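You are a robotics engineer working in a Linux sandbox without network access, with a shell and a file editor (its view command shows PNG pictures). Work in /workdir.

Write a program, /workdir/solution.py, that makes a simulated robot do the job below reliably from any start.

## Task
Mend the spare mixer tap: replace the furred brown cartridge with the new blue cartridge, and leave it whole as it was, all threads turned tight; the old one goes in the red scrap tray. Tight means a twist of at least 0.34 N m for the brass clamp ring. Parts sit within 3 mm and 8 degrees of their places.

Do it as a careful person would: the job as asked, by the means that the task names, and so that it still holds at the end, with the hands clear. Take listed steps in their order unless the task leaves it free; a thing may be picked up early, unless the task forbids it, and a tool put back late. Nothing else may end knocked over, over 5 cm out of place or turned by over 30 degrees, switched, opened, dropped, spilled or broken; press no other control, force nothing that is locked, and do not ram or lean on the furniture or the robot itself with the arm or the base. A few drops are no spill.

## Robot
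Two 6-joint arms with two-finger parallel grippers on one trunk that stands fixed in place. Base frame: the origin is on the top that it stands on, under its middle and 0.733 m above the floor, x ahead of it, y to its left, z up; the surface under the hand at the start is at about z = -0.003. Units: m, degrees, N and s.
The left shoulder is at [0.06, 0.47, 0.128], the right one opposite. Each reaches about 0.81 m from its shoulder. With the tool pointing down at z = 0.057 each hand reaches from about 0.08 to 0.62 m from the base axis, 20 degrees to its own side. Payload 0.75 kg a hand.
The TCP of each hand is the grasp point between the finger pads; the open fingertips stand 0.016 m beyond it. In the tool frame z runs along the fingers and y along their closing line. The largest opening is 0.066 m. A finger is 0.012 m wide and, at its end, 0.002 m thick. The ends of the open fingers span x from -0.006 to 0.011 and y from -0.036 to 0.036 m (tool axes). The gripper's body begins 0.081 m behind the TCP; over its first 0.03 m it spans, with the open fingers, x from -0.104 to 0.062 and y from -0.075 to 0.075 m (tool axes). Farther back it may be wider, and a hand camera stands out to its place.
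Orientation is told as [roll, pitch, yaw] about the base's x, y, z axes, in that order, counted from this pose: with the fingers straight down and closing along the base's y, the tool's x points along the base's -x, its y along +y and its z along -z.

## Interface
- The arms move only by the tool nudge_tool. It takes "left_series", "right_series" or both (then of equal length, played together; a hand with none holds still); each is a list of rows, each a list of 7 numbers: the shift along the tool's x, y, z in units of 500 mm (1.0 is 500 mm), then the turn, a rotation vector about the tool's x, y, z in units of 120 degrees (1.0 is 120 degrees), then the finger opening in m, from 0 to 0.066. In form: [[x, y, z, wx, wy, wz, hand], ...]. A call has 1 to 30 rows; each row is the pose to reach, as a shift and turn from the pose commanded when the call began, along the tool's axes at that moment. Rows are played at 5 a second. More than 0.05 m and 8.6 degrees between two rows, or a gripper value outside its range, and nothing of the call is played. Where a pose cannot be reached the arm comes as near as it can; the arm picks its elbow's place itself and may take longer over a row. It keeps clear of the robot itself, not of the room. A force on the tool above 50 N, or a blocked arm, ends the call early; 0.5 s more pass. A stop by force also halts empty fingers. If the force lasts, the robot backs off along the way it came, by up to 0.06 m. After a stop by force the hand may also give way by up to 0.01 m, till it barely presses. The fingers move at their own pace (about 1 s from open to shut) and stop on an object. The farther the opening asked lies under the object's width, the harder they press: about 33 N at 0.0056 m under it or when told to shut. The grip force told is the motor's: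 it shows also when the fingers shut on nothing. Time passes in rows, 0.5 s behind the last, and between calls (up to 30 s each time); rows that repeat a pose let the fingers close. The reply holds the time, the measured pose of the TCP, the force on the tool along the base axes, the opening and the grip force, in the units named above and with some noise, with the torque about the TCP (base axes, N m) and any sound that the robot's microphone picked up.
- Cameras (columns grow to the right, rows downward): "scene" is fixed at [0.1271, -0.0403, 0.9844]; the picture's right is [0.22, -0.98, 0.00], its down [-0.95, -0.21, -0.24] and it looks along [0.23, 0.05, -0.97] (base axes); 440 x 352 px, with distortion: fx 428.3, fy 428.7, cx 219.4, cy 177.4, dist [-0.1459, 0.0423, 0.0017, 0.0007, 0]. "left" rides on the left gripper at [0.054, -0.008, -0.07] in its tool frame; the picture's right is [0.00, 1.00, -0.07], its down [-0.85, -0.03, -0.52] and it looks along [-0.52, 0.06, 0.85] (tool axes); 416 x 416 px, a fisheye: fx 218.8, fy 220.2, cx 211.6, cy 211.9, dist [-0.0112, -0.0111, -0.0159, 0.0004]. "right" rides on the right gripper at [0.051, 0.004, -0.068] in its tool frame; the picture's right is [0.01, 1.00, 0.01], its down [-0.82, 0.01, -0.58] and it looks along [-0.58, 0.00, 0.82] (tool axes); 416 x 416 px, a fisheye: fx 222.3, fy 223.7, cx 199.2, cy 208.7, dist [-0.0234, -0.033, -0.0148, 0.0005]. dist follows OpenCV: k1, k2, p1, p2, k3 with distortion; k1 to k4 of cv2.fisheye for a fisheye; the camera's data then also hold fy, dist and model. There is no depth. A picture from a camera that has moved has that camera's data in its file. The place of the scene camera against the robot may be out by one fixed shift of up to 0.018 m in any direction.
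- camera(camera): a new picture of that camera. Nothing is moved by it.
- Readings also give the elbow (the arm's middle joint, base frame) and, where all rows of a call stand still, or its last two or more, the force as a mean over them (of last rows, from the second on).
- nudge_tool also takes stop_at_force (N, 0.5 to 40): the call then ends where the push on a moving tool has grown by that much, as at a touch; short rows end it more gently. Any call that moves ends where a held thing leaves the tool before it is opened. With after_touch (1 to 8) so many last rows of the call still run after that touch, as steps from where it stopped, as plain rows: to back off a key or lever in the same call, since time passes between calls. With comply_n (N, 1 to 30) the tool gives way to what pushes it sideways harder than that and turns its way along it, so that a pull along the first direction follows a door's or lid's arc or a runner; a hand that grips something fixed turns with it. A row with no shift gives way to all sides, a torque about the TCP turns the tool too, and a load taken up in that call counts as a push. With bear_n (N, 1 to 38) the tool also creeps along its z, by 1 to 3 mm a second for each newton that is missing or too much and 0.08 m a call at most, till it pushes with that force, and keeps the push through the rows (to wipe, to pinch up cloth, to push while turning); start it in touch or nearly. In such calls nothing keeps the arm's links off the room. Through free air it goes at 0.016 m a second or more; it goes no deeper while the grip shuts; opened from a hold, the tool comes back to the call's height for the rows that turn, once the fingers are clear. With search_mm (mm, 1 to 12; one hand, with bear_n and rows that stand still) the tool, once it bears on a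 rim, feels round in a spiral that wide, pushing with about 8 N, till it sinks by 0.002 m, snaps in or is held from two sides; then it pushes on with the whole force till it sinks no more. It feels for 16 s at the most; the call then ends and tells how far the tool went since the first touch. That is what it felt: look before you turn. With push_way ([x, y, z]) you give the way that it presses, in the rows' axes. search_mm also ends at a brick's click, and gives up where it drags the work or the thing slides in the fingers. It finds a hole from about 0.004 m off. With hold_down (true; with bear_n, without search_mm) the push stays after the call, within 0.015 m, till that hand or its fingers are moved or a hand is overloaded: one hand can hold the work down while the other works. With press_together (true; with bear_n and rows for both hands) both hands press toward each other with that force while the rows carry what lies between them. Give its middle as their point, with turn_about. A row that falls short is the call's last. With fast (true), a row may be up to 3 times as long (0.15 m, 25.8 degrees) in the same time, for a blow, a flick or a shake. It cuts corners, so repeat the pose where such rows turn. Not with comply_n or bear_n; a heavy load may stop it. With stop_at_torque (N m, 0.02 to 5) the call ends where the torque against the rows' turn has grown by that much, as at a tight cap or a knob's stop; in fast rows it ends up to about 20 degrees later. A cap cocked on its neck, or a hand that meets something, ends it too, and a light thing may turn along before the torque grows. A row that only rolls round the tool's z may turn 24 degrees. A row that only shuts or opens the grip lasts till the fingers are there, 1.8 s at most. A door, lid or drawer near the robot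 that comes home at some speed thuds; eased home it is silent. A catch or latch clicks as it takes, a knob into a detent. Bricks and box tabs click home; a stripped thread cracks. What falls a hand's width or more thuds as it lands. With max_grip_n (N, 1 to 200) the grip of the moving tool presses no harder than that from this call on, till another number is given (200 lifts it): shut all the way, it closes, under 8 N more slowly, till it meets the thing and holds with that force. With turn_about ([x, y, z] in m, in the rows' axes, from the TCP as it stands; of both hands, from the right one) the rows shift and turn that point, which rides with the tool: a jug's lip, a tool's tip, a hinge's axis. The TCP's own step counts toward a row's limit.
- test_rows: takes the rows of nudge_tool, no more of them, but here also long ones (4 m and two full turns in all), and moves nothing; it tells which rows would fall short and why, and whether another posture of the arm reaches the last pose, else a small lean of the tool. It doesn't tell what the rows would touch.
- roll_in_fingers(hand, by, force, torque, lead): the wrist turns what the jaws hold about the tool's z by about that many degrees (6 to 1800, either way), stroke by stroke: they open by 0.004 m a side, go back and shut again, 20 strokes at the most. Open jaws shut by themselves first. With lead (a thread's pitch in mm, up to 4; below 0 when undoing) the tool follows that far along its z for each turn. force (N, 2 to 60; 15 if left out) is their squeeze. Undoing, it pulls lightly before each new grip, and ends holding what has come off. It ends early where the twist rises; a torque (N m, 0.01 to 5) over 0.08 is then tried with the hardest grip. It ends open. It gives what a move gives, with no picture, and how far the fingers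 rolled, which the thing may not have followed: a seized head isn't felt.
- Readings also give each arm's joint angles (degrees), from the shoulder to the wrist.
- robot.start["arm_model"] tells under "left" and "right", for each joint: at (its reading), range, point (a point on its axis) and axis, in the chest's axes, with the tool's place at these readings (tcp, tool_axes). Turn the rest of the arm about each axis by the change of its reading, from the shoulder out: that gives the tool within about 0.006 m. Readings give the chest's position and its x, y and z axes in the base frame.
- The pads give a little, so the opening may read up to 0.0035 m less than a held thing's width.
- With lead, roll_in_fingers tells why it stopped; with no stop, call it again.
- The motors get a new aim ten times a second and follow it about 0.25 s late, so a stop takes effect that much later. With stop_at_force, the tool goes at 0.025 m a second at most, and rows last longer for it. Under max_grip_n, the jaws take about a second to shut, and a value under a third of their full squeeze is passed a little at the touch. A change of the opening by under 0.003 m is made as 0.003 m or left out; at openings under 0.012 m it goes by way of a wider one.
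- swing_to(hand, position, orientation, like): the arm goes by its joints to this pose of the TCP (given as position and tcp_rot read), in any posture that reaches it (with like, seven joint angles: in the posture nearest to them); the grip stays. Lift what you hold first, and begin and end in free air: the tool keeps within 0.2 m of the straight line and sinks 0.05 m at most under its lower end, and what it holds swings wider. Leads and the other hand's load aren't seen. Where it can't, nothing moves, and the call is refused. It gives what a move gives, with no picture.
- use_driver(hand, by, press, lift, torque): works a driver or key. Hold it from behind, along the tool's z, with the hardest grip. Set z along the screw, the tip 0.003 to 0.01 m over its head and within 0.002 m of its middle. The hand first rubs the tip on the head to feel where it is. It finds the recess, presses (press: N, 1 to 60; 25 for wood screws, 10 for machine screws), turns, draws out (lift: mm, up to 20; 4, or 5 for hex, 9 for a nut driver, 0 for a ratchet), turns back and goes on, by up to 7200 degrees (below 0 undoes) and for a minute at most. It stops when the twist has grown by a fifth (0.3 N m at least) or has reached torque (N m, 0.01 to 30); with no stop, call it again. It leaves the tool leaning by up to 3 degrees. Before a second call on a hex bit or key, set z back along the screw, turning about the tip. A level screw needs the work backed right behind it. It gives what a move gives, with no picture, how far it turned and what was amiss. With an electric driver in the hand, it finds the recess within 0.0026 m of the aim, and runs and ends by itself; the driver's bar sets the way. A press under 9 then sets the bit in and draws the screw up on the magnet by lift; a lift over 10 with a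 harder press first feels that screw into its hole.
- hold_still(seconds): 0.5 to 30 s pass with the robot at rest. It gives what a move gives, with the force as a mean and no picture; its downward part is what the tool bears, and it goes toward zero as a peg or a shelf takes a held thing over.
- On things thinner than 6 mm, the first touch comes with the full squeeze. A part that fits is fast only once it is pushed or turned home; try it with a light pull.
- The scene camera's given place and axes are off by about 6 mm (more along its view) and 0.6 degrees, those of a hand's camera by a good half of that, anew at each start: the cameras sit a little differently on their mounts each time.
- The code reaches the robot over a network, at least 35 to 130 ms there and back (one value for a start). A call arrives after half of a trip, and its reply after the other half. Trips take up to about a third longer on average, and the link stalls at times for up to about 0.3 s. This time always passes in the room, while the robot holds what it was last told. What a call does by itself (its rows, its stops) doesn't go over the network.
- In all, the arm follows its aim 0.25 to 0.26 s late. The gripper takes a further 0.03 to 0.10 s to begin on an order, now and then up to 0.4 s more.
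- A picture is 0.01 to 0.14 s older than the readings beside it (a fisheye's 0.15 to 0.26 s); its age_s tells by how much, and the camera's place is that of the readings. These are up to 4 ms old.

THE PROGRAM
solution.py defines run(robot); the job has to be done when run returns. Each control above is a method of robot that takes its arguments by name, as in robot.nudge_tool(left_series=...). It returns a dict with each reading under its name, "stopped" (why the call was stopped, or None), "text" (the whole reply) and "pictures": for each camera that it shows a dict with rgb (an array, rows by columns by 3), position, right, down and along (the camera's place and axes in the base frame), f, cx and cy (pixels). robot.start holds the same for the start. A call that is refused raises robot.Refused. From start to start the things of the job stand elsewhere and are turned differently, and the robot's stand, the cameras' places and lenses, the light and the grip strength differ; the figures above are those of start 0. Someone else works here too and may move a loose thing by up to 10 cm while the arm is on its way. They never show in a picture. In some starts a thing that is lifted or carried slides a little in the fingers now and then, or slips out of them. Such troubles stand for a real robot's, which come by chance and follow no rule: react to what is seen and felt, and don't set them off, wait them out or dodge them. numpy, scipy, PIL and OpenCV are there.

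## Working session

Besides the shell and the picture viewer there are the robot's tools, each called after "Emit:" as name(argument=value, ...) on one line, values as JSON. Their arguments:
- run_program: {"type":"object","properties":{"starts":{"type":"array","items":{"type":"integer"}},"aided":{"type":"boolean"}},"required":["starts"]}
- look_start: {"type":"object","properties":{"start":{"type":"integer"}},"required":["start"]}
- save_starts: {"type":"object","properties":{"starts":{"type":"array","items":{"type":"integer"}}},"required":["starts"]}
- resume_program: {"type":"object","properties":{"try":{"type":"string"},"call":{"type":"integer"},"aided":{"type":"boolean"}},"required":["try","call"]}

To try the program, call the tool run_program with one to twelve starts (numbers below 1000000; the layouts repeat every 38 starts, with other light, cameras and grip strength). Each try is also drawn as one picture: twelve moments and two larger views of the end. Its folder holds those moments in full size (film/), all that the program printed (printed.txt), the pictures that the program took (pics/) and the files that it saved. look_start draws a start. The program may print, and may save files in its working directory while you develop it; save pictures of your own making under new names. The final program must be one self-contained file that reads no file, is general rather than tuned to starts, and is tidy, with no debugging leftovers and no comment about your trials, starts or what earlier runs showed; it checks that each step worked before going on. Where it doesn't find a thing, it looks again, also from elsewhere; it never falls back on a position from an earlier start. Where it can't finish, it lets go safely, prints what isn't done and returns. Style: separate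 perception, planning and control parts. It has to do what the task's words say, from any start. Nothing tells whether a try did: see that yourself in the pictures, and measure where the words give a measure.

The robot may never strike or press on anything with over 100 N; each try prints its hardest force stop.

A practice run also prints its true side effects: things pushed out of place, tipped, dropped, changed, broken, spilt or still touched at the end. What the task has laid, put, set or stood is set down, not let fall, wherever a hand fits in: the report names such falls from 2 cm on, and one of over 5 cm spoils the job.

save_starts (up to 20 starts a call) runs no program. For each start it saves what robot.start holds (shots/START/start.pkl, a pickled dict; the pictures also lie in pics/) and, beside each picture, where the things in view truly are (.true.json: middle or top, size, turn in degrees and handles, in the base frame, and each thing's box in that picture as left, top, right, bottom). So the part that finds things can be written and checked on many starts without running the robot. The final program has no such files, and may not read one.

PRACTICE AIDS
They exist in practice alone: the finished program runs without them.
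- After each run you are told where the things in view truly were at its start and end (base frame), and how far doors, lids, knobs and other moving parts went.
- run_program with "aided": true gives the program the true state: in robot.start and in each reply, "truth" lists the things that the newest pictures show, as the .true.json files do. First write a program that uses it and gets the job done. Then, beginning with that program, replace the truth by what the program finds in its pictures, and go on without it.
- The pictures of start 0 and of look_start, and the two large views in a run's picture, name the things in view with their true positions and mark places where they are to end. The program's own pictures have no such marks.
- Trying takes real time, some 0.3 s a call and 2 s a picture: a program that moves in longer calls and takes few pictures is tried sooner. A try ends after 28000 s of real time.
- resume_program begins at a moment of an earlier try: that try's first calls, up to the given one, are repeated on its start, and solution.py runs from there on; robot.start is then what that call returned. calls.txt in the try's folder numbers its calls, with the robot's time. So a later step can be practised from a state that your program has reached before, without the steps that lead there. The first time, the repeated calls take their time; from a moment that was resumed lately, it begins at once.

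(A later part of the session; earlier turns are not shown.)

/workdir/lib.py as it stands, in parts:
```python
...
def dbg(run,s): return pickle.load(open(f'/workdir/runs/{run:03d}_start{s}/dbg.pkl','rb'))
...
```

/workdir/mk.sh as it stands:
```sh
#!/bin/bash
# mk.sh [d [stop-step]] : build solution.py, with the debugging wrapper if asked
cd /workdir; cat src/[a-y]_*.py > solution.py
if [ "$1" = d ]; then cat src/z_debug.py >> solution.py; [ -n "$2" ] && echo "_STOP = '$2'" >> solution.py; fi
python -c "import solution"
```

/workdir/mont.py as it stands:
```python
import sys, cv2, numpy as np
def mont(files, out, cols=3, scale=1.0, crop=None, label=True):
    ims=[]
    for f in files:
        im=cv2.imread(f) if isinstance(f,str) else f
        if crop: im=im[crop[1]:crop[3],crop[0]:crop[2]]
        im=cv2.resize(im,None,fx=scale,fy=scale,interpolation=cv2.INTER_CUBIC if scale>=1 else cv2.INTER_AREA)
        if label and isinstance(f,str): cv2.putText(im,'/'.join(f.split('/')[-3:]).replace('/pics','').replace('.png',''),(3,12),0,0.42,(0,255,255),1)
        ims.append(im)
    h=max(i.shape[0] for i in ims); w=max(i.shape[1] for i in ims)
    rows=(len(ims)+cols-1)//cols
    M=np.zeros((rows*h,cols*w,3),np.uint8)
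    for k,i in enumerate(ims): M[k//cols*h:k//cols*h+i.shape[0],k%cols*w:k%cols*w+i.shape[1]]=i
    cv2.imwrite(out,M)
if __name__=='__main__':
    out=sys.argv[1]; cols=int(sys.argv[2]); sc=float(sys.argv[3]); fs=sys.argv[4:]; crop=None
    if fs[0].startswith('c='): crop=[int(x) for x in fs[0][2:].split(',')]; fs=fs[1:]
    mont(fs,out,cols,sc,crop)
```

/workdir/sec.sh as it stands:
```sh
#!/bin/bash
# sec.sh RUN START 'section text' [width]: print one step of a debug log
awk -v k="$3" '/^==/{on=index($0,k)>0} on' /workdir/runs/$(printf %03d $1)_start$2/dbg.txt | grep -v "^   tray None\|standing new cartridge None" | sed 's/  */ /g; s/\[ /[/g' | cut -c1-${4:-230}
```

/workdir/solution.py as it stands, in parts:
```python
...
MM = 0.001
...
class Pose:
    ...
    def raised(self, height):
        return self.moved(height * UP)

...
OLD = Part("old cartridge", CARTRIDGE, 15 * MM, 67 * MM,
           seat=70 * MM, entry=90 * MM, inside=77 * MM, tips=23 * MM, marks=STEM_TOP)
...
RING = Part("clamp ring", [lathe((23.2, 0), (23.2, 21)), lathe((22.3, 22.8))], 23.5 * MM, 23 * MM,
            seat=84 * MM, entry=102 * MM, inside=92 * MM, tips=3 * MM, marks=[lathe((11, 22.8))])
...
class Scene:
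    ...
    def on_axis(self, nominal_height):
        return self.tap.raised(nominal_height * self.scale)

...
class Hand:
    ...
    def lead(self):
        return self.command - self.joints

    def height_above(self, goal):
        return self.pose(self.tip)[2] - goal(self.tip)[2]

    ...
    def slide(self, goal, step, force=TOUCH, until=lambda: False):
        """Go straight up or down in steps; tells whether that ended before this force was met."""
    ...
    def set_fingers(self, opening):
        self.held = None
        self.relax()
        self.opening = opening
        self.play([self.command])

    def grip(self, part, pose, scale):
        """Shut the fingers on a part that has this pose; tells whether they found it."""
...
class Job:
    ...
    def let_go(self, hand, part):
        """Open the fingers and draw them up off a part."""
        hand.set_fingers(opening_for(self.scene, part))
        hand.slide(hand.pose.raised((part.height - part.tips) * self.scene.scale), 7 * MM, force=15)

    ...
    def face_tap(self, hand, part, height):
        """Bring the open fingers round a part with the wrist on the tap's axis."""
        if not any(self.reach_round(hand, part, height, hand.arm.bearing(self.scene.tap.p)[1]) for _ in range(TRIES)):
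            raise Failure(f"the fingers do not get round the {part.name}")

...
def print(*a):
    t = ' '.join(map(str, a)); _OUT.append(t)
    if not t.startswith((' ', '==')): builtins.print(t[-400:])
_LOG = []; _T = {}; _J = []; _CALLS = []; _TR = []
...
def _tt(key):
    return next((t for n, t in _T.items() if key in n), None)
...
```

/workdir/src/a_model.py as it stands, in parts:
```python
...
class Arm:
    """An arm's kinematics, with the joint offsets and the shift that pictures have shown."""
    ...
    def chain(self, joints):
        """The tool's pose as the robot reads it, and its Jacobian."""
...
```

```bash
cd /workdir && for d in runs/02[89]_start*; do echo "## $d $(grep -h survey $d/dbg.txt | grep -o 'scale [0-9.]*')"; grep -h -A1 'grip old' $d/dbg.txt | sed 's/  */ /g' | cut -c1-210 | head -2;  grep -h 'grip new' $d/dbg.txt | sed 's/  */ /g'| cut -c1-50 | head -1; done
```

```text
## runs/028_start0 scale 1.0198
 grip old cartridge False w37.4 ratio 1.218 None TRUE [ 0.2 0.3 69.8] y0 t1
 slide c445 True n7 r0.60 to 127 xs[-0.4 0.1] dev1.9 el-0.7: 99.5/-3.0 105.9/-3.1 114.0/-3.2 121.7/-3.1 130.4/-2.8 F[19.4, 32.5, 7.9]
 grip new cartridge True w29.2 ratio 0.951 [ 1.2 -
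## runs/028_start22 scale 1.0393
 grip old cartridge True w29.6 ratio 0.948 [20.8 -0. 35.6] TRUE [-0.1 0.6 69.2] y0 t0
 slide c404 True n12 r0.68 to 89 xs[0. 0.] dev6.6 el-3.3: 73.5/-4.1 74.2/-4.5 77.3/-4.7 81.5/-4.8 113.6/-3.3 F[0.0, -0.3, -5.2]
 grip new cartridge True w29.6 ratio 0.948 [ 2.4 -
## runs/028_start24 scale 1.0780
 grip old cartridge True w30.8 ratio 0.950 [ 7.7 -0. 42.6] TRUE [-0.6 -0.1 70.3] y0 t0
 slide c422 False n16 r0.59 to 89 xs[0. 0.] dev2.6 el-2.1: 70.8/-4.2 71.5/-4.5 71.7/-4.7 71.9/-4.8 71.8/-5.3 71.8/-5.3 73.1/-5.5 75.5/-5.9 78.3/-6.1 79.9/-6.5 F[0.4, 0.1, -24.5]
 grip new cartridge True w30.8 ratio 0.950 [ 2.7 -
## runs/028_start30 scale 1.0424
## runs/029_start1 scale 1.0040
 grip old cartridge True w28.5 ratio 0.945 [ 2.4 -0. 37.8] TRUE [-1.2 0. 70.2] y-0 t1
 slide c405 True n6 r0.55 to 90 xs[-0.4 0.2] dev1.6 el-0.7: 73.4/-3.3 73.6/-3.6 76.2/-3.7 86.1/-2.9 89.9/-2.7 F[16.3, 23.4, 4.3]
 grip new cartridge True w28.8 ratio 0.955 [ 2.7 -
## runs/029_start10 scale 1.0352
 grip old cartridge True w29.9 ratio 0.962 [ 1.6 -0. 38.2] TRUE [-0.3 -0.1 70. ] y0 t0
 slide c417 False n13 r0.54 to 89 xs[-0.2 0.2] dev1.5 el-2.1: 70.2/-3.7 70.3/-4.1 72.7/-4.3 73.0/-4.5 74.2/-4.7 74.6/-5.0 75.9/-5.3 76.2/-5.6 79.2/-5.8 80.3/-6.2 F[8.1, 10.3, -17.0]
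 grip new cartridge True w29.7 ratio 0.956 [ 3.8 0
## runs/029_start2 scale 1.0307
 grip old cartridge True w29.5 ratio 0.954 [ 8.3 0. 41.8] TRUE [-0.2 -0.5 69.4] y-0 t0
 !! call 403 t=459.2 stopped (right hand): the force on the tool passed its limit at 50 N (the readings are from after the stop); the commanded pose is now the measured one
## runs/029_start3 scale 0.9851
 grip old cartridge False w36.2 ratio 1.221 [ 1.6 -0.1 21.5] TRUE [-0.5 -0.4 69.8] y-0 t0
 slide c442 True n6 r0.55 to 133 xs[-0.4 0.2] dev1.8 el-0.6: 104.5/-2.6 108.5/-3.0 116.9/-2.9 121.8/-3.3 132.0/-3.1 F[5.7, 8.0, -2.7]
## runs/029_start4 scale 1.0789
## runs/029_start5 scale 1.0452
 grip old cartridge False w38.6 ratio 1.223 None TRUE [-0.8 -0.5 70.3] y-0 t0
 slide c416 True n7 r0.60 to 131 xs[-0.1 0. ] dev1.0 el-0.1: 102.5/-3.0 112.9/-2.7 117.3/-3.0 126.1/-2.8 131.5/-2.6 F[6.8, 14.5, -0.7]
 grip new cartridge True w30.2 ratio 0.957 [ 2.6 0
## runs/029_start6 scale 1.0755
 grip old cartridge True w31.0 ratio 0.956 [ 2.4 0. 37.7] TRUE [-0.6 -0.3 69.4] y0 t0
 slide c399 False n14 r0.55 to 89 xs[0. 0.2] dev1.5 el-3.2: 70.3/-3.8 71.0/-4.0 71.4/-4.4 74.8/-4.6 75.1/-4.8 75.2/-5.0 76.1/-5.4 80.5/-5.6 83.7/-5.8 86.4/-6.1 F[6.4, 12.5, -13.4]
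 grip new cartridge True w30.9 ratio 0.953 [ 1.5 0
## runs/029_start7 scale 0.9816
 grip old cartridge True w28.1 ratio 0.948 [ 3.1 -0. 37.4] TRUE [ 0.7 0.2 69.8] y-0 t0
 slide c431 True n16 r0.57 to 90 xs[0. 0.3] dev6.6 el-3.0: 76.3/-5.1 77.4/-5.3 80.4/-5.6 81.3/-5.8 119.1/-3.4 F[0.0, 0.6, -4.9]
 grip new cartridge True w28.3 ratio 0.955 [ 2.3 -
## runs/029_start8 scale 1.0497
## runs/029_start9 scale 1.0364
 grip old cartridge True w30.0 ratio 0.957 [ 1.1 -0. 36.5] TRUE [-0.5 0. 70.8] y0 t0
 slide c409 False n15 r0.56 to 89 xs[0. 0.2] dev3.5 el-3.6: 70.6/-3.9 70.7/-4.2 71.6/-4.5 72.2/-4.8 73.0/-5.1 73.5/-5.3 75.5/-5.6 80.2/-6.0 85.0/-6.0 87.6/-6.4 F[10.6, 20.6, -11.5]
 grip new cartridge True w30.0 ratio 0.957 [ 1.6 -
```

```bash
cd /workdir && for s in 9 10 6; do ./sec.sh 29 $s 'old cartridge' 200 | grep -A9 'grip old' | head -12; echo; done; for s in 5 7; do ./sec.sh 29 $s 'put in the new' 230 | tail -6; done;  ./sec.sh 28 24 'put in the new' 230 | tail -6
```

```text
 grip old cartridge True w30.0 ratio 0.957 [1.1 -0. 36.5] TRUE [-0.5 0. 70.8] y0 t0
 slide c409 False n15 r0.56 to 89 xs[0. 0.2] dev3.5 el-3.6: 70.6/-3.9 70.7/-4.2 71.6/-4.5 72.2/-4.8 73.0/-5.1 73.5/-5.3 75.5/-5.6 80.2/-6.0 85.0/-6.0 87.6/-6.4 F[10.6, 20.6, -11.5]
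 slide c417 True n6 r0.56 to 153 xs[-0.1 0.2] dev2.3 el-1.3: 121.7/-3.0 131.2/-2.9 139.1/-2.8 142.9/-3.2 154.5/-2.7 F[14.9, 29.3, 7.6]
 look#37 c423 r d[-0.7 -1.1 -0.2][0.2 -0. 0. ] tap[1.3 0.9]0.7 [127 70]/[132 72] 
 slide c428 True n4 r0.56 to 143 xs[-0.1 0.2] dev2.1 el0.2: 161.3/-0.1 155.5/-0.3 151.6/0.0 141.4/-0.6 F[-11.1, -20.8, -6.3]
 look#38 c430 r d[0.3 -0. -0.2][-0. 0.1 0. ] tap[0.3 0.2]0.2 [125 59]/[127 62] 
 slide c443 True n9 r0.56 to 93 xs[-0.1 0.1] dev2.0 el-0.1: 117.8/-0.1 111.9/-0.3 109.2/0.2 99.5/-0.4 93.2/-0.9 F[-13.3, -25.1, -6.3]
 look#39 c445 r d[0.6 0.2 0.3][-0. 0. 0.] tap[0.3 0.1]-0.0 [104 24]/[104 26] 
 settle n7 [-0.1 -0.3]
 grip old cartridge True w30.0 ratio 0.957 [2.2 -0. 39. ] TRUE [0.4 -0.3 81.3] y-3 t2
 slide c462 True n8 r0.56 to 89 xs[-0.1 0.1] dev4.3 el-1.2: 70.3/-3.6 70.3/-3.8 70.6/-4.1 78.2/-3.8 89.8/-3.2 F[9.2, 18.2, 0.0]
 slide c468 True n6 r0.56 to 117 xs[-0.2 0.1] dev3.6 el-0.7: 93.9/-3.2 100.1/-3.3 108.7/-2.9 113.7/-3.0 117.3/-3.0 F[14.9, 27.5, 5.6]

 grip old cartridge True w29.9 ratio 0.962 [1.6 -0. 38.2] TRUE [-0.3 -0.1 70. ] y0 t0
 slide c417 False n13 r0.54 to 89 xs[-0.2 0.2] dev1.5 el-2.1: 70.2/-3.7 70.3/-4.1 72.7/-4.3 73.0/-4.5 74.2/-4.7 74.6/-5.0 75.9/-5.3 76.2/-5.6 79.2/-5.8 80.3/-6.2 F[8.1, 10.3, -17.0]
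 slide c426 True n7 r0.54 to 146 xs[-0.1 0.2] dev1.5 el-1.0: 121.7/-2.7 130.7/-2.7 135.6/-2.8 142.2/-3.0 148.7/-3.0 F[2.4, 2.4, -4.6]
 look#37 c432 r d[-0.5 0. -0.4][-0. 0. 0.1] tap[0.3 0. ]-0.0 [130 42]/[136 43] 
 slide c438 True n4 r0.54 to 143 xs[-0.1 0.1] dev1.3 el0.3: 157.2/-0.3 154.1/0.1 146.3/-0.3 141.2/-0.4 F[-8.6, -10.7, -3.0]
 look#38 c440 r d[0.4 -0.3 0. ][-0. 0.1 0. ] tap[-0.2 0.1]-0.0 [126 35]/[131 38] 
 slide c454 True n11 r0.54 to 93 xs[-0.1 0.1] dev2.6 el1.2: 107.1/0.0 97.7/-0.6 95.5/-0.2 93.9/-0.1 88.8/-0.5 F[-8.9, -12.6, -1.2]
 look#39 c456 r d[0.1 -0.1 -0.5][-0.1 0. -0. ] tap[-0. -0.]0.1 [87 7]/[87 8] 
 grip old cartridge False w38.2 ratio 1.229 [1.6 -0. 38.2] TRUE [0.7 -0.1 79.7] y0 t1
 slide c467 True n7 r0.54 to 132 xs[-0.1 0.1] dev1.0 el-0.1: 106.9/-2.7 112.4/-2.8 119.9/-2.8 128.8/-2.6 132.0/-2.7 F[5.7, 8.1, -1.1]
 look#40 c473 r d[-0.2 0. 0.2][0.1 -0. 0. ] tap[0.2 0. ]-0.1 [130 43]/[136 44] 
 slide c478 True n5 r0.54 to 143 xs[-0.1 0.1] dev0.8 el0.1: 159.7/-0.3 154.5/-0.3 149.7/-0.4 146.2/-0.3 142.2/-0.2 F[-5.1, -6.8, -0.9]

 grip old cartridge True w31.0 ratio 0.956 [2.4 0. 37.7] TRUE [-0.6 -0.3 69.4] y0 t0
 slide c399 False n14 r0.55 to 89 xs[0. 0.2] dev1.5 el-3.2: 70.3/-3.8 71.0/-4.0 71.4/-4.4 74.8/-4.6 75.1/-4.8 75.2/-5.0 76.1/-5.4 80.5/-5.6 83.7/-5.8 86.4/-6.1 F[6.4, 12.5, -13.4]
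 slide c408 True n7 r0.55 to 151 xs[-0.4 0.2] dev2.0 el-1.8: 125.4/-2.7 127.9/-3.3 138.6/-3.2 147.5/-3.3 154.1/-3.1 F[4.9, 9.8, -4.3]
 look#37 c414 r d[-0.7 -0.6 0.2][-0. 0.2 -0. ] tap[-0.1 -0.1]-0.1 [123 48]/[135 49] 
 slide c420 True n5 r0.55 to 143 xs[-0.4 0.2] dev1.0 el0.1: 160.5/-0.2 155.6/-0.2 148.2/-0.6 146.3/-0.2 143.4/-0.1 F[-2.5, -4.3, 2.4]
 look#38 c422 r d[-0.2 -0.1 -0.1][0.1 0.1 0. ] tap[0.2 0.1]0.1 [125 34]/[130 38] 
 slide c433 True n11 r0.55 to 93 xs[-0.4 0.2] dev1.7 el0.5: 110.6/-0.1 104.4/-0.2 97.7/-0.6 95.2/-0.2 91.4/-0.5 F[-10.7, -18.0, -2.0]
 look#39 c435 r d[0.5 -0.2 -0.2][0. 0.1 0. ] tap[0.3 0.2]0.1 [107 19]/[107 19] 
 grip old cartridge True w31.0 ratio 0.956 [2.2 -0. 39. ] TRUE [1.2 0.7 78.6] y1 t2
 slide c450 True n8 r0.55 to 89 xs[-0.4 0.2] dev4.0 el-1.6: 70.0/-3.9 71.7/-4.1 73.1/-4.3 73.5/-4.5 91.2/-3.5 F[3.9, 8.4, -5.1]
 slide c456 True n6 r0.54 to 116 xs[-0.4 0.2] dev4.2 el-0.1: 99.3/-2.7 101.4/-3.2 108.3/-3.1 111.4/-3.2 115.9/-3.3 F[1.3, 1.8, -7.9]
 look#40 c458 r d[0.3 0.2 0.2][-0.1 0. 0. ] tap[-0.1 -0.2]-0.1 held 0.50 d[-1. -0.2 -8.7] [123 32]/[125 33] | [0.8 0.5 124.2] y1.1 t3.8 TRUE [-0.5 -1.2 124. ] y1 t4

 slide c531 True n5 r0.49 to 98 xs[-0.2 0.1] dev1.0 el0.0: 110.4/-0.3 107.7/-0.2 104.0/-0.1 99.4/-0.3 98.5/-0.2 F[-0.1, 0.4, 2.8]
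 look#49 c533 l d[0.2 0.2 -0.2][0. 0. 0.1] tap[0. 0.1]-0.1 held 0.48 d[0.2 -0.2 0.3] [116 42]/[121 43] | [0.3 0.1 98. ] y-15.3 t2.8 TRUE [-0.7 1.8 98.8] y76 t3
 slide c549 False n16 r0.49 to 65 xs[-0.2 0.2] dev1.6 el0.2: 85.4/-0.1 85.2/0.1 84.5/0.2 80.7/-0.0 76.8/-0.2 76.7/0.0 75.8/0.1 74.6/0.2 72.4/0.2 72.4/0.4 F[-2.5, 5.3, 7.3]
 slide c558 True n7 r0.48 to 153 xs[-0.1 0.2] dev0.7 el-0.1: 125.5/-2.5 133.1/-2.5 138.8/-2.5 145.8/-2.6 152.3/-2.5 F[3.4, -4.3, -3.6]
 look#50 c560 l d[-0.1 -0.2 1. ][-0.1 0. 0. ] tap[0. -0.]0.0 [133 54]/[134 55] 
 inspect cartridge in the bore dz1.9 y-13.3 0.60 TRUE [-1.7 -0. 74.1] y76 t3
 look#53 c688 l d[0.8 -1.1 0.1][-0. -0. -0.1] tap[-0.2 0.2]0.0 held 0.53 d[0. -0.2 -0.3] [101 26]/[112 29] | [-0.7 -1.7 82.4] y-28.1 t0.2 TRUE [-0. 0.8 82. ] y-26 t0
 settle n15 [0.7 0.4]
 slide c709 False n6 r0.56 to 65 xs[-0.3 0.2] dev0.9 el0.9: 83.7/-0.2 82.3/-0.2 82.3/0.0 79.6/0.3 77.1/0.2 76.6/0.4 F[2.5, -9.7, 12.5]
 slide c717 True n6 r0.56 to 137 xs[-0.3 0.2] dev1.7 el-1.2: 104.8/-2.9 113.4/-2.8 117.8/-3.3 127.9/-3.2 139.9/-2.7 F[11.7, -16.7, 2.2]
 look#54 c719 l d[-0.4 -2.9 0.4][0.4 -0.1 -0.2] tap[0. 1.6]0.3 [104 35]/[125 49] 
 inspect cartridge in the bore dz7.7 y-22.6 0.54 TRUE [0.9 0.6 76.9] y-26 t1
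 look#47 c555 l d[0.4 0.2 -0.4][0. 0.1 0.2] tap[-0.3 0.2]0.1 held 0.54 d[0.1 -0.2 0. ] [102 36]/[109 36] | [-1.1 1.7 93.8] y23.8 t1.4 TRUE [-2.4 1.8 94.4] y26 t2
 settle n9 [-0.1 0.2]
 slide c581 False n17 r0.56 to 65 xs[-0.3 0.2] dev1.4 el0.6: 85.0/0.2 79.9/0.1 77.1/0.1 76.8/0.3 72.6/0.0 72.6/0.1 72.6/0.3 72.5/0.2 72.5/0.4 72.5/0.5 F[7.8, -6.9, 18.7]
 slide c590 True n7 r0.56 to 140 xs[-0.3 0.2] dev1.3 el-1.3: 113.7/-2.9 120.5/-3.1 126.9/-3.1 136.9/-2.9 140.3/-3.0 F[7.0, -8.4, -2.0]
 look#48 c592 l d[-0.1 -0.6 0.2][0. -0.1 -0.3] tap[0.6 -0. ]-0.0 [124 54]/[132 54] 
 inspect cartridge in the bore dz4.5 y-0.0 0.44 TRUE [0.3 -0.1 74. ] y25 t1
```

```bash
cd /workdir && cat > dev/x4.py <<'E'
def _spy(h, start, out, key, tag=''):
    F = _CALLS[-1]['F'][2]; h.robot.camera(camera=h.side); _LOG.pop(); t, c = _tt('spare mixer'), _tt(key)
    out.append(f"{tag}{h.height_above(start) / MM:.0f}:{np.degrees(h.lead[1]):.1f}:{F:.0f}N:c{c['centre'][2] / MM:.0f}/{c['tilt']}:t{t['centre'][2] / MM:.0f}/{t['tilt']}")
_undo = Job.undo_ring
def _u(j):
    h, sc = j.worker, j.scene; out = []
    j.face_tap(h, RING, RING.seat); h.grip(RING, sc.on_axis(RING.seat), sc.scale); start = h.pose; xs = h.extra_slack.copy()
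    h.slide(start.raised(6 * MM), 2 * MM, 40, until=lambda: _spy(h, start, out, 'ring')); _spy(h, start, out, 'ring'); print(' X weigh', *out[-8:])
    h.slide(start, 2 * MM); h.extra_slack = xs; j.let_go(h, RING)
    _undo(j)
Job.undo_ring = _u
def _x(j):
    h, sc = j.worker, j.scene
    OLD.tips = 26 * MM
    j.face_tap(h, OLD, OLD.seat); out = []; start = h.pose
    h.grip(OLD, sc.on_axis(OLD.seat), sc.scale)
    h.slide(start.raised(17 * MM), 2.5 * MM, 45, until=lambda: _spy(h, start, out, 'brown')); _spy(h, start, out, 'brown'); print(' X pull', out[0], *out[-12:]); out.clear()
    h.slide(start, 2.5 * MM, 36, until=lambda: _spy(h, start, out, 'brown')); _spy(h, start, out, 'brown'); print(' X push', *out[-14:])
    h.set_fingers(0.05)
_EXPERIMENT = ('old cartridge', _x)
E
./mk.sh d && cat dev/x4.py >> solution.py
```

```text
(no output)
```

Emit:
run_program(starts=[2,6,9,10], aided=true)

```text
start 2: the program ran to its end; ended at 542 s after 548 calls; force stops 0; side effects: none; picture: runs/034_start2/film.png
truly, at the start (base frame, m): new blue cartridge middle [0.305, 0.251, 0.038], turned 81.0 degrees; chrome cover middle [0.327, 0.063, 0.102], turned -89.0 degrees; tap lever middle [0.295, 0.062, 0.144], turned -89.0 degrees; red scrap tray top [0.329, -0.144, 0.008], turned 82.0 degrees; spare mixer tap middle [0.296, 0.062, 0.05], turned -89.0 degrees; mixer work board middle [0.288, 0.07, -0.001], turned -99.0 degrees; mixer tap leaflet middle [0.572, -0.003, 0.129], turned -98.0 degrees; red scrap tray middle [0.329, -0.144, 0.015], turned 82.0 degrees
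truly, at the end (base frame, m): new blue cartridge middle [0.305, 0.251, 0.038], turned 81.0 degrees; brass clamp ring middle [0.23, 0.287, 0.016], turned 159.0 degrees; chrome cover middle [0.379, 0.208, 0.022], turned -91.0 degrees; tap lever middle [0.194, 0.2, 0.02], turned -90.0 degrees; furred brown cartridge middle [0.342, 0.046, 0.113], turned -127.0 degrees; red scrap tray top [0.329, -0.144, 0.008], turned 82.0 degrees; spare mixer tap middle [0.301, 0.061, 0.05], turned -90.0 degrees; mixer work board middle [0.288, 0.07, -0.001], turned -99.0 degrees; red scrap tray middle [0.329, -0.144, 0.015], turned 82.0 degrees; mixer tap leaflet middle [0.572, -0.003, 0.129], turned -98.0 degrees
END calls 548 pics 41 t 541.6

start 6: the program ran to its end; ended at 540 s after 586 calls; force stops 0; side effects: none; picture: runs/034_start6/film.png
truly, at the start (base frame, m): new blue cartridge middle [0.443, 0.14, 0.037], turned -10.0 degrees; chrome cover middle [0.335, 0.003, 0.104], turned -93.0 degrees; tap lever middle [0.301, 0.004, 0.147], turned -93.0 degrees; red scrap tray top [0.373, -0.23, 0.004], turned 115.0 degrees; spare mixer tap middle [0.303, 0.004, 0.049], turned -93.0 degrees; mixer work board middle [0.306, -0.008, -0.004], turned -90.0 degrees; red scrap tray middle [0.373, -0.23, 0.011], turned 115.0 degrees; mixer tap leaflet middle [0.581, -0.019, 0.116], turned -89.0 degrees
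truly, at the end (base frame, m): new blue cartridge middle [0.443, 0.14, 0.037], turned -10.0 degrees; brass clamp ring middle [0.214, 0.208, 0.013], turned -18.0 degrees; chrome cover middle [0.3, 0.224, 0.02], turned -90.0 degrees; tap lever middle [0.309, 0.145, 0.018], turned -90.0 degrees; furred brown cartridge middle [0.336, 0.001, 0.112], turned -94.0 degrees; red scrap tray top [0.373, -0.23, 0.004], turned 115.0 degrees; spare mixer tap middle [0.304, 0.003, 0.049], turned -94.0 degrees; mixer work board middle [0.306, -0.008, -0.004], turned -90.0 degrees; mixer tap leaflet middle [0.581, -0.019, 0.116], turned -89.0 degrees; red scrap tray middle [0.373, -0.23, 0.011], turned 115.0 degrees
END calls 586 pics 40 t 539.9

start 9: the program ran to its end; ended at 528 s after 577 calls; force stops 0; side effects: none; picture: runs/034_start9/film.png
truly, at the start (base frame, m): new blue cartridge middle [0.43, 0.238, 0.034], turned 172.0 degrees; chrome cover middle [0.318, 0.02, 0.1], turned -105.0 degrees; tap lever middle [0.286, 0.028, 0.141], turned -105.0 degrees; red scrap tray top [0.375, -0.163, 0.004], turned -80.0 degrees; spare mixer tap middle [0.287, 0.028, 0.046], turned -105.0 degrees; red scrap tray middle [0.375, -0.163, 0.011], turned -80.0 degrees; mixer work board middle [0.289, 0.05, -0.005], turned -88.0 degrees; mixer tap leaflet middle [0.582, 0.017, 0.119], turned -84.0 degrees
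truly, at the end (base frame, m): new blue cartridge middle [0.43, 0.238, 0.034], turned 172.0 degrees; brass clamp ring middle [0.31, 0.24, 0.011], turned -18.0 degrees; chrome cover middle [0.195, 0.167, 0.018], turned -91.0 degrees; tap lever middle [0.338, 0.155, 0.016], turned -91.0 degrees; furred brown cartridge middle [0.328, 0.0, 0.11], turned -134.0 degrees; red scrap tray top [0.375, -0.163, 0.004], turned -80.0 degrees; spare mixer tap middle [0.289, 0.026, 0.046], turned -106.0 degrees; mixer work board middle [0.289, 0.05, -0.005], turned -88.0 degrees; red scrap tray middle [0.375, -0.163, 0.011], turned -80.0 degrees; mixer tap leaflet middle [0.582, 0.017, 0.119], turned -84.0 degrees
END calls 577 pics 40 t 528.3

start 10: the program ran to its end; ended at 494 s after 502 calls; force stops 1, the hardest at 50 N; side effects: tap old is still touched; picture: runs/034_start10/film.png
truly, at the start (base frame, m): new blue cartridge middle [0.287, 0.196, 0.042], turned -64.0 degrees; chrome cover middle [0.356, -0.021, 0.107], turned -88.0 degrees; tap lever middle [0.323, -0.022, 0.148], turned -88.0 degrees; red scrap tray top [0.411, -0.227, 0.011], turned 97.0 degrees; spare mixer tap middle [0.324, -0.022, 0.054], turned -88.0 degrees; mixer work board middle [0.323, -0.004, 0.003], turned -83.0 degrees; red scrap tray middle [0.411, -0.227, 0.018], turned 97.0 degrees; mixer tap leaflet middle [0.601, 0.078, 0.141], turned -85.0 degrees
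truly, at the end (base frame, m): new blue cartridge middle [0.287, 0.196, 0.042], turned -64.0 degrees; brass clamp ring middle [0.21, 0.1, 0.02], turned 41.0 degrees; chrome cover middle [0.302, -0.25, 0.026], turned -90.0 degrees; tap lever middle [0.241, -0.162, 0.024], turned -90.0 degrees; furred brown cartridge middle [0.356, -0.021, 0.117], turned -88.0 degrees; red scrap tray top [0.411, -0.227, 0.011], turned 97.0 degrees; spare mixer tap middle [0.324, -0.022, 0.054], turned -88.0 degrees; mixer work board middle [0.323, -0.004, 0.003], turned -83.0 degrees; red scrap tray middle [0.411, -0.227, 0.018], turned 97.0 degrees; mixer tap leaflet middle [0.601, 0.078, 0.141], turned -85.0 degrees; blue pyjama top middle [0.327, 0.559, 0.035], its own corners (two of the hem, then the upper outer ends) [[0.341, 0.481, 0.004], [0.324, 0.552, 0.004], [0.419, 0.62, 0.004], [0.257, 0.495, 0.004]], the middle of its top edge [0.34, 0.645, 0.008], 21% lying open; pyjama basket middle [0.336, 0.557, 0.04], turned 7.0 degrees
DROP old cartridge at [ 2.9  2.9 88.9] y-0.0 t2.3 
Stopped because old cartridge dropped. Not done: put the old cartridge in the tray, put in the new cartridge, turn the new cartridge onto its key, put on the clamp ring, tighten the clamp ring, put on the cover, put on the lever, take the hands away.
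  File "solution.py", line 1504, in give_up
    self.use(None)
    ~~~~~~~~^^^^^^
  File "solution.py", line 1208, in use
    self.rise(self.active)
    ~~~~~~~~~^^^^^^^^^^^^^
  File "solution.py", line 1222, in rise
    hand.move(above)
    ~~~~~~~~~^^^^^^^
  File "solution.py", line 1042, in move
    raise Failure(f"the {self.side} arm was stopped")
<run_path>.Failure: the right arm was stopped

END calls 502 pics 40 t 494.4
```

```bash
cd /workdir && for s in 2 6 9 10; do echo "# $s"; grep -h '^ X\|stopped' runs/034_start$s/dbg.txt | cut -c1-700; done
```

```text
# 2
 X weigh 0:-4.1:-10N:c103/0:t50/0 1:-4.4:-20N:c103/0:t50/0 1:-4.6:-13N:c103/0:t50/0 1:-4.8:-20N:c103/0:t50/0 1:-5.1:-17N:c103/0:t50/0 3:-5.4:-27N:c105/1:t51/1 5:-5.5:-30N:c106/2:t53/2 6:-5.7:-29N:c107/2:t53/2
 X pull -0:-1.5:0N:c110/0:t50/0 0:-2.8:1N:c110/0:t50/0 0:-3.1:-3N:c110/0:t50/0 0:-3.3:-5N:c110/0:t50/0 0:-3.6:-8N:c110/0:t50/0 0:-3.9:-3N:c110/0:t50/0 1:-4.2:-14N:c111/0:t50/0 1:-4.5:-11N:c112/0:t50/0 2:-4.8:-18N:c112/0:t50/0 3:-5.1:-21N:c113/0:t50/0 5:-5.4:-23N:c115/0:t50/0 10:-5.7:-19N:c120/0:t50/0 27:-4.5:-10N:c155/0:t50/0
 X push 20:0.1:2N:c131/5:t50/0 20:0.5:9N:c131/5:t50/0 20:0.7:10N:c130/5:t50/0 20:1.0:14N:c130/5:t50/0 20:1.2:11N:c130/5:t50/0 20:1.6:16N:c130/5:t50/0 20:1.9:25N:c130/5:t50/0 20:2.1:30N:c130/6:t50/0 20:2.4:27N:c130/6:t50/0 20:2.7:29N:c130/6:t50/0 20:3.0:31N:c130/6:t50/0 19:3.3:34N:c130/6:t50/0 18:3.6:35N:c130/4:t50/0 16:3.9:36N:c130/3:t50/0
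# 6
 X weigh 0:-5.2:-27N:c105/0:t49/0 0:-5.4:-12N:c105/0:t49/0 1:-5.7:-23N:c105/0:t49/0 1:-5.9:-29N:c105/0:t49/0 3:-6.0:-37N:c105/0:t49/0 3:-6.2:-30N:c105/0:t49/0 4:-6.5:-37N:c105/0:t49/0 7:-6.8:-37N:c106/0:t49/0
 X pull -1:-1.6:8N:c112/1:t49/0 -1:-2.8:-10N:c112/1:t49/0 -1:-3.2:-11N:c112/1:t49/0 -1:-3.4:-16N:c112/1:t49/0 2:-3.6:-21N:c115/0:t49/0 2:-3.9:-1N:c115/0:t49/0 2:-4.1:-13N:c115/0:t49/0 2:-4.4:-15N:c115/0:t49/0 4:-4.7:-21N:c117/1:t49/0 4:-5.0:-19N:c117/1:t49/0 7:-5.2:-23N:c120/1:t49/0 13:-5.4:-18N:c128/1:t49/0 44:-2.9:-8N:c157/2:t49/0
 X push 12:-0.2:14N:c125/3:t49/0 12:-0.1:1N:c125/3:t49/0 12:0.3:1N:c125/3:t49/0 12:0.6:19N:c125/3:t49/0 12:0.8:7N:c125/3:t49/0 9:1.1:20N:c122/2:t49/0 7:1.2:10N:c120/2:t49/0 7:1.4:22N:c120/2:t49/0 7:1.7:15N:c120/2:t49/0 7:1.9:19N:c120/1:t49/0 7:2.2:27N:c120/1:t49/0 6:2.5:20N:c119/1:t49/0 3:2.6:26N:c116/1:t49/0 -1:2.7:22N:c112/0:t49/0
# 9
 X weigh 0:-4.4:-21N:c99/0:t46/0 0:-4.6:-20N:c99/0:t46/0 1:-4.9:-27N:c99/0:t46/0 1:-5.1:-20N:c99/0:t46/0 2:-5.3:-28N:c99/0:t46/0 2:-5.5:-24N:c99/0:t46/0 5:-5.7:-28N:c99/0:t46/0 6:-5.9:-26N:c99/0:t46/0
 X pull 0:-1.5:2N:c108/0:t46/0 0:-4.0:-11N:c108/0:t46/0 0:-4.3:-20N:c108/0:t46/0 1:-4.5:-20N:c108/0:t46/0 1:-4.9:-6N:c108/0:t46/0 1:-5.1:-11N:c108/0:t46/0 1:-5.4:-23N:c108/0:t46/0 2:-5.8:-20N:c109/0:t46/0 3:-6.0:-25N:c110/0:t46/0 5:-6.3:-27N:c112/0:t46/0 8:-6.5:-27N:c116/2:t46/0 11:-6.9:-18N:c119/3:t46/0 62:-3.1:-7N:c170/2:t46/0
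 X push 20:1.2:13N:c127/9:t46/0 20:1.5:10N:c127/9:t46/0 20:1.8:15N:c127/9:t46/0 20:2.0:17N:c127/9:t46/0 20:2.3:27N:c127/9:t46/0 20:2.6:22N:c127/9:t46/0 20:2.8:28N:c127/9:t46/0 20:3.1:30N:c127/9:t46/0 19:3.4:32N:c127/9:t46/0 16:3.6:32N:c128/7:t46/0 12:3.8:33N:c127/8:t46/0 6:3.6:33N:c127/12:t46/0 1:3.6:33N:c126/17:t46/0 -1:3.7:34N:c124/22:t46/0
# 10
 X weigh 1:-4.3:-26N:c107/0:t54/0 1:-4.4:-25N:c107/0:t54/0 1:-4.7:-28N:c107/0:t54/0 2:-4.9:-28N:c107/0:t54/0 2:-5.1:-24N:c107/0:t54/0 2:-5.3:-22N:c107/0:t54/0 4:-5.6:-31N:c107/0:t54/0 6:-5.7:-26N:c107/0:t54/0
      !! call 501 t=493.2  stopped (right hand): the held thing left the tool; the commanded pose is now the measured one
      !! call 502 t=494.4  stopped in row 4 (right hand): the force on the tool passed its limit at 50 N (the readings are from after the stop); the commanded pose is now the measured one
    raise Failure(f"the {self.side} arm was stopped")
<run_path>.Failure: the right arm was stopped
```

```bash
cd /workdir && python - <<'E'
from lib import *
for run,s in [(34,2),(34,6),(34,9),(34,10),(28,22),(28,24)]:
    d=dbg(run,s)
    for side in ('left','right'):
        arm=Arm(d['start'],side); C=[c for c in d['calls'] if c['side']==side]
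        if len(C)<60: continue
        L=np.array([c['c']-c['q'] for c in C]); tau=np.array([-arm.chain(c['q'])[1].T@np.r_[c['F'],c['T']] for c in C])
        out=[]
        for j in range(6):
            A=np.c_[L[:,j],np.ones(len(L))]; k,b=np.linalg.lstsq(A,tau[:,j],rcond=None)[0]; r=tau[:,j]-A@[k,b]
            out.append(f'K{k:.0f} b{b:.2f} r{r.std():.2f}')
        print(run,s,side,len(C),' | '.join(out))
E
```

```text
34 2 left 447 K114 b0.04 r0.32 | K112 b2.02 r1.82 | K315 b1.89 r2.14 | K30 b-0.03 r0.16 | K67 b0.06 r1.68 | K2 b-0.00 r0.03
34 6 left 469 K100 b0.02 r0.34 | K125 b2.38 r2.59 | K259 b1.45 r3.34 | K12 b0.00 r0.15 | K100 b0.03 r2.33 | K3 b0.00 r0.03
34 9 left 455 K74 b0.00 r0.33 | K124 b2.38 r2.28 | K297 b1.70 r2.83 | K16 b-0.00 r0.15 | K59 b0.07 r2.05 | K4 b0.00 r0.03
34 10 right 421 K131 b-0.04 r0.40 | K93 b1.55 r2.42 | K285 b1.45 r3.24 | K11 b0.00 r0.15 | K87 b-0.05 r2.47 | K3 b-0.00 r0.03
28 22 left 862 K106 b0.04 r0.31 | K78 b1.13 r1.19 | K318 b1.69 r1.90 | K37 b0.00 r0.17 | K39 b-0.15 r1.51 | K6 b-0.00 r0.04
28 22 right 87 K-3 b-0.08 r0.63 | K87 b1.27 r2.43 | K225 b1.08 r3.33 | K-1 b-0.01 r0.12 | K129 b0.23 r2.51 | K2 b0.00 r0.06
28 24 left 882 K98 b-0.04 r0.43 | K98 b2.19 r2.84 | K43 b0.25 r3.78 | K18 b-0.02 r0.16 | K167 b-0.13 r2.83 | K10 b-0.00 r0.05
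28 24 right 145 K154 b0.06 r0.54 | K132 b2.10 r3.36 | K278 b1.31 r4.05 | K23 b-0.03 r0.16 | K118 b0.05 r2.99 | K3 b0.00 r0.04
```

```bash
cd /workdir && python - <<'E'
from lib import *
for run,s in [(34,2),(34,6),(34,9),(34,10),(28,22),(28,24),(32,30)]:
    d=dbg(run,s)
    for side in ('left','right'):
        arm=Arm(d['start'],side); C=[c for c in d['calls'] if c['side']==side and c['q'][2]>np.radians(45)]
        if len(C)<60: continue
        L=np.array([c['c']-c['q'] for c in C]); tau=np.array([np.r_[(-arm.chain(c['q'])[1][:3].T@c['F'])[:3],(-arm.chain(c['q'])[1][3:].T@c['T'])[3:]] for c in C])
        out=[]
        for j in range(6):
            A=np.c_[L[:,j],np.ones(len(L))]; k,b=np.linalg.lstsq(A,tau[:,j],rcond=None)[0]; r=tau[:,j]-A@[k,b]
            out.append(f'K{k:.0f} b{b:.2f} r{r.std():.2f}')
        print(run,s,side,len(C),' | '.join(out))
d=dbg(28,22)
for c in d['calls']:
    if 390<c['n']<407: print(c['n'], np.round(c['tip']/MM,1), 'q',np.round(np.degrees(c['q']),1),'lead',np.round(np.degrees(c['c']-c['q']),1), 'F',c['F'],'T',c['T'], round(c['w']/MM,1))
d=dbg(34,9)
for c in d['calls']:
    if c['held']=='old cartridge' and c['n']<530: print(c['n'], np.round(c['tip']/MM,1), 'q',np.round(np.degrees(c['q']),1),'lead',np.round(np.degrees(c['c']-c['q']),1), 'F',c['F'],'T',c['T'], round(c['w']/MM,1))
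E
```

```text
34 2 left 445 K116 b0.04 r0.32 | K114 b2.07 r1.90 | K317 b1.89 r2.28 | K10 b-0.00 r0.09 | K30 b0.01 r0.29 | K2 b-0.00 r0.03
34 6 left 353 K96 b0.02 r0.36 | K124 b2.34 r2.55 | K280 b1.59 r3.25 | K8 b0.00 r0.10 | K14 b-0.00 r0.28 | K3 b0.00 r0.03
34 9 left 446 K79 b0.00 r0.34 | K125 b2.41 r2.42 | K294 b1.71 r3.03 | K12 b-0.00 r0.08 | K16 b0.00 r0.30 | K3 b0.00 r0.03
34 10 right 354 K117 b-0.05 r0.35 | K107 b2.02 r2.47 | K325 b1.93 r3.26 | K11 b-0.00 r0.10 | K17 b0.01 r0.31 | K3 b-0.00 r0.03
28 22 left 860 K108 b0.03 r0.32 | K80 b1.16 r1.32 | K319 b1.68 r2.03 | K15 b-0.00 r0.08 | K32 b0.02 r0.27 | K6 b-0.00 r0.04
28 24 left 194 K45 b-0.04 r0.39 | K68 b0.90 r1.22 | K454 b2.21 r1.84 | K1 b0.01 r0.08 | K58 b0.04 r0.27 | K2 b-0.00 r0.03
32 30 right 67 K131 b0.10 r0.31 | K154 b1.91 r2.03 | K319 b1.59 r2.21 | K14 b-0.03 r0.12 | K30 b0.05 r0.24 | K9 b0.00 r0.04
391 [367.7 141.3 101.7] q [64.2 48.1 42.8 -3.9 53.2 -1.6] lead [-0.  -1.5 -0.4 -0.1 -0.  -0.2] F [-0.6, -1.9, -0.1] T [0.01, 0.06, -0.02] 66.0
392 [367.3 141.  105.2] q [64.2 47.8 42.7 -3.9 53.5 -1.6] lead [-0.  -1.2 -0.2 -0.1 -0.3 -0.2] F [-12.8, -23.8, -8.0] T [0.37, -0.15, 0.01] 29.6
393 [366.6 139.4  80.1] q [64.3 47.8 42.6 -4.  53.7 -1.5] lead [-0.1 -2.7 -0.3  0.  -0.4 -0.3] F [3.6, 10.6, 1.9] T [-0.3, 0.18, -0.01] 29.6
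394 [366.9 140.   80.1] q [64.3 47.8 42.7 -4.  53.4 -1.5] lead [-0.1 -2.9 -0.5  0.1 -0.2 -0.4] F [-1.1, -4.2, -8.2] T [0.32, -0.03, 0.0] 29.6
395 [366.6 139.5  81. ] q [64.3 47.8 42.5 -4.  53.8 -1.8] lead [-0.1 -3.2 -0.3  0.3 -0.5 -0.3] F [9.9, 23.4, 1.6] T [-0.46, 0.13, -0.09] 29.6
396 [366.6 139.7  81.1] q [64.2 47.8 42.6 -3.8 53.6 -2. ] lead [-0.1 -3.3 -0.8  0.2 -0.3  0.1] F [9.0, 20.7, -2.8] T [-0.47, 0.05, 0.01] 29.6
397 [366.7 139.7  81.1] q [64.2 47.8 42.6 -3.9 53.6 -1.9] lead [-0.1 -3.5 -0.7  0.2 -0.3  0.2] F [1.1, -0.3, -9.1] T [0.03, 0.11, 0.08] 29.6
398 [366.6 139.6  81.3] q [64.2 47.8 42.6 -3.8 53.7 -1.7] lead [-0.1 -3.7 -0.8  0.2 -0.4  0.1] F [8.8, 16.3, -5.5] T [-0.36, 0.22, 0.07] 29.6
399 [366.6 139.7  82.4] q [64.2 47.7 42.5 -3.9 53.7 -1.4] lead [-0.1 -3.9 -0.9  0.3 -0.4 -0.2] F [11.4, 24.4, -3.7] T [-0.48, 0.12, -0.03] 29.6
400 [366.5 140.3  83.7] q [64.2 47.8 42.2 -3.9 53.9 -1.5] lead [-0.1 -4.1 -0.8  0.2 -0.5 -0.2] F [-3.4, -5.0, -15.2] T [0.24, -0.28, -0.03] 29.6
401 [366.6 140.5  84.5] q [64.2 47.8 41.9 -3.8 54.1 -1.5] lead [-0.1 -4.5 -0.9  0.2 -0.6 -0.3] F [6.8, 14.6, -10.5] T [-0.37, 0.0, -0.05] 29.6
402 [367.3 141.   87.6] q [64.2 47.9 41.3 -3.7 54.4 -1.6] lead [-0.1 -4.7 -0.9  0.1 -0.8 -0.4] F [-1.8, -2.2, -15.6] T [0.15, -0.21, -0.01] 29.6
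403 [367.3 140.5  92. ] q [64.2 47.7 40.9 -3.8 55.  -1.9] lead [-0.  -4.8 -1.1  0.  -1.1 -0.1] F [-2.9, -5.6, -14.8] T [-0.06, -0.06, -0.04] 29.6
404 [369.6 145.6 125.3] q [64.2 45.9 39.3 -3.8 55.  -1.8] lead [-0.  -3.3 -0.1  0.1 -0.9 -0.1] F [0.0, -0.3, -5.2] T [-0.28, 0.18, 0.0] 29.6
405 [368.6 143.5 126.7] q [64.2 45.5 39.5 -3.7 55.6 -1.9] lead [-0.  -2.9 -0.5 -0.1 -0.1  0.2] F [-1.6, -3.5, -8.0] T [0.28, -0.01, 0.02] 29.6
406 [367.1 140.7 127.7] q [64.2 45.3 39.5 -3.8 56.4 -1.5] lead [ 0.  -3.  -0.5 -0.1 -0.1 -0.1] F [-1.6, -2.6, -8.0] T [0.27, -0.1, 0.03] 29.6
473 [319.4  23.   73.6] q [60.9 35.4 59.4 -1.2 85.2  2.9] lead [-0.  -2.9 -0.4  0.2 -0.3  0. ] F [11.9, -21.3, 1.2] T [0.53, 0.19, -0.04] 30.0
475 [319.4  23.   73.6] q [60.9 35.4 59.4 -1.2 85.2  2.9] lead [-0.  -3.2 -0.4  0.2 -0.4  0. ] F [-3.1, 4.8, -13.8] T [-0.24, -0.25, 0.0] 30.0
477 [319.4  23.   73.6] q [60.9 35.4 59.4 -1.2 85.2  3. ] lead [-0.  -3.5 -0.6  0.3 -0.6 -0.1] F [-0.8, 2.0, -11.2] T [0.24, -0.14, 0.01] 30.0
479 [319.4  23.   73.6] q [60.9 35.4 59.4 -1.2 85.2  3. ] lead [-0.  -3.8 -0.7  0.3 -0.7 -0.1] F [2.2, -2.9, -10.8] T [0.3, 0.06, -0.01] 30.0
481 [319.3  22.9  73.7] q [60.9 35.4 59.4 -1.1 85.2  3. ] lead [ 0.  -4.  -0.9  0.3 -0.9 -0.2] F [1.9, -5.2, -11.2] T [0.54, -0.01, -0.01] 30.0
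483 [319.3  22.9  73.7] q [60.9 35.4 59.3 -1.1 85.2  3. ] lead [ 0.1 -4.3 -1.   0.3 -1.  -0.2] F [-4.7, 9.6, -19.5] T [-0.05, -0.21, -0.03] 30.0
485 [319.5  22.3  74.1] q [60.9 35.4 59.4 -1.1 85.   2.8] lead [ 0.1 -4.5 -1.3  0.3 -0.8 -0.1] F [-3.4, 7.7, -20.0] T [0.18, -0.05, 0.04] 30.0
487 [319.6  22.1  74.2] q [60.9 35.4 59.3 -1.  85.1  2.8] lead [ 0.1 -4.9 -1.2  0.2 -0.9 -0. ] F [13.1, -22.1, -6.0] T [0.63, 0.27, -0.04] 30.0
489 [319.7  21.8  74.2] q [60.9 35.4 59.4 -1.  85.   2.8] lead [ 0.2 -5.1 -1.6  0.1 -0.7  0. ] F [11.8, -20.1, -11.4] T [0.59, 0.23, -0.11] 30.0
491 [319.8  21.7  74.2] q [60.9 35.4 59.3 -1.  85.   2.8] lead [ 0.2 -5.4 -1.6  0.1 -0.7  0.1] F [1.2, -1.3, -22.7] T [0.23, -0.01, -0.01] 30.0
493 [320.1  21.5  74.9] q [60.9 35.5 59.  -1.1 85.2  2.9] lead [ 0.2 -5.8 -1.5  0.1 -0.8  0.1] F [5.9, -7.0, -19.9] T [0.4, 0.31, -0.05] 30.0
495 [320.5  20.8  76.1] q [60.9 35.5 58.8 -1.1 85.2  2.9] lead [ 0.2 -6.  -1.9  0.1 -0.7  0.1] F [3.4, -3.7, -24.8] T [0.51, 0.09, -0.06] 30.0
497 [321.2  19.6  77.9] q [60.9 35.5 58.5 -1.1 85.2  2.9] lead [ 0.3 -6.3 -1.8  0.1 -0.4  0.1] F [0.9, -0.6, -27.3] T [-0.09, -0.26, -0.05] 30.0
499 [321.4  18.9  81.7] q [60.9 35.4 57.9 -1.1 85.7  2.9] lead [ 0.3 -6.5 -1.8  0.1 -0.4  0.2] F [1.8, -3.2, -27.0] T [-0.1, -0.24, -0.04] 30.0
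501 [321.9  17.9  84.6] q [61.  35.5 57.2 -1.2 86.3  2.9] lead [ 0.3 -6.9 -1.7  0.1 -0.3  0.2] F [14.1, -21.6, -18.4] T [0.31, 0.23, -0.01] 30.0
503 [324.7  10.2 135. ] q [61.1 31.5 54.7 -1.2 87.   3. ] lead [ 0.1 -3.1 -0.3  0.2 -0.3  0.1] F [-0.2, 0.9, -7.1] T [-0.28, -0.2, -0.02] 30.0
506 [320.8  16.6 131.7] q [61.1 31.9 54.5 -1.1 89.   3. ] lead [-0.  -0.6 -0.1  0.2 -0.2  0. ] F [-11.1, 18.3, -6.6] T [-0.27, -0.16, -0.01] 30.0
508 [319.3  19.6 130.8] q [61.1 31.9 54.6 -1.1 89.7  3. ] lead [-0.1 -0.4 -0.5  0.2  0.   0. ] F [-10.5, 18.2, -6.5] T [-0.27, -0.13, 0.01] 30.0
510 [318.9  21.2 127.7] q [61.  32.2 54.7 -1.  90.   2.9] lead [-0.1 -0.4 -0.4  0.  -0.  -0. ] F [-10.8, 18.4, -7.2] T [-0.29, -0.1, 0.04] 30.0
512 [319.7  21.1 125.5] q [61.  32.4 54.7 -1.1 89.9  2.9] lead [-0.1 -0.4 -0.4 -0.   0.2 -0. ] F [-5.0, 8.2, -1.3] T [-0.22, -0.07, 0.0] 30.0
514 [319.4  22.3 123.5] q [61.  32.6 54.7 -1.1 90.2  2.9] lead [-0.1 -0.3 -0.4  0.   0.   0. ] F [-7.3, 12.0, -3.1] T [-0.35, -0.08, -0.01] 30.0
516 [319.6  22.  123. ] q [60.9 32.7 54.7 -1.1 90.1  2.9] lead [-0.1 -0.1 -0.3  0.  -0.   0. ] F [2.4, -2.6, 6.1] T [0.26, 0.28, 0.03] 30.0
518 [319.5  22.1 117.4] q [61.  33.3 54.7 -1.2 90.1  2.9] lead [-0.1 -0.4 -0.3  0.1 -0.  -0. ] F [-6.4, 12.7, -3.4] T [-0.29, -0.12, 0.02] 30.0
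520 [319.4  22.5 115.7] q [61.  33.4 54.8 -1.2 90.1  2.9] lead [-0.1 -0.3 -0.5  0.2 -0.  -0. ] F [-8.9, 14.3, -3.8] T [-0.14, -0.06, -0.02] 30.0
522 [319.5  21.4 115.2] q [60.9 33.4 54.9 -1.  89.8  2.9] lead [-0.1 -0.  -0.4  0.   0.1  0. ] F [1.1, -2.2, 5.0] T [0.35, 0.08, 0.02] 30.0
524 [319.1  22.2 111. ] q [60.9 33.8 55.  -1.  89.9  2.9] lead [-0.  -0.1 -0.3 -0.1  0.1  0. ] F [-1.1, 0.6, 4.0] T [0.0, 0.0, 0.02] 30.0
526 [319.2  21.8 108. ] q [61.  34.2 55.  -1.1 89.7  2.9] lead [-0.1 -0.2 -0.2 -0.1  0.1  0. ] F [1.5, -2.7, 5.7] T [0.31, 0.18, -0.04] 30.0
528 [318.4  23.  103.3] q [61.  34.6 55.2 -1.  89.8  2.9] lead [-0.1 -0.3 -0.5 -0.2 -0.   0. ] F [-8.7, 15.3, -4.4] T [-0.31, -0.14, 0.02] 30.0
```

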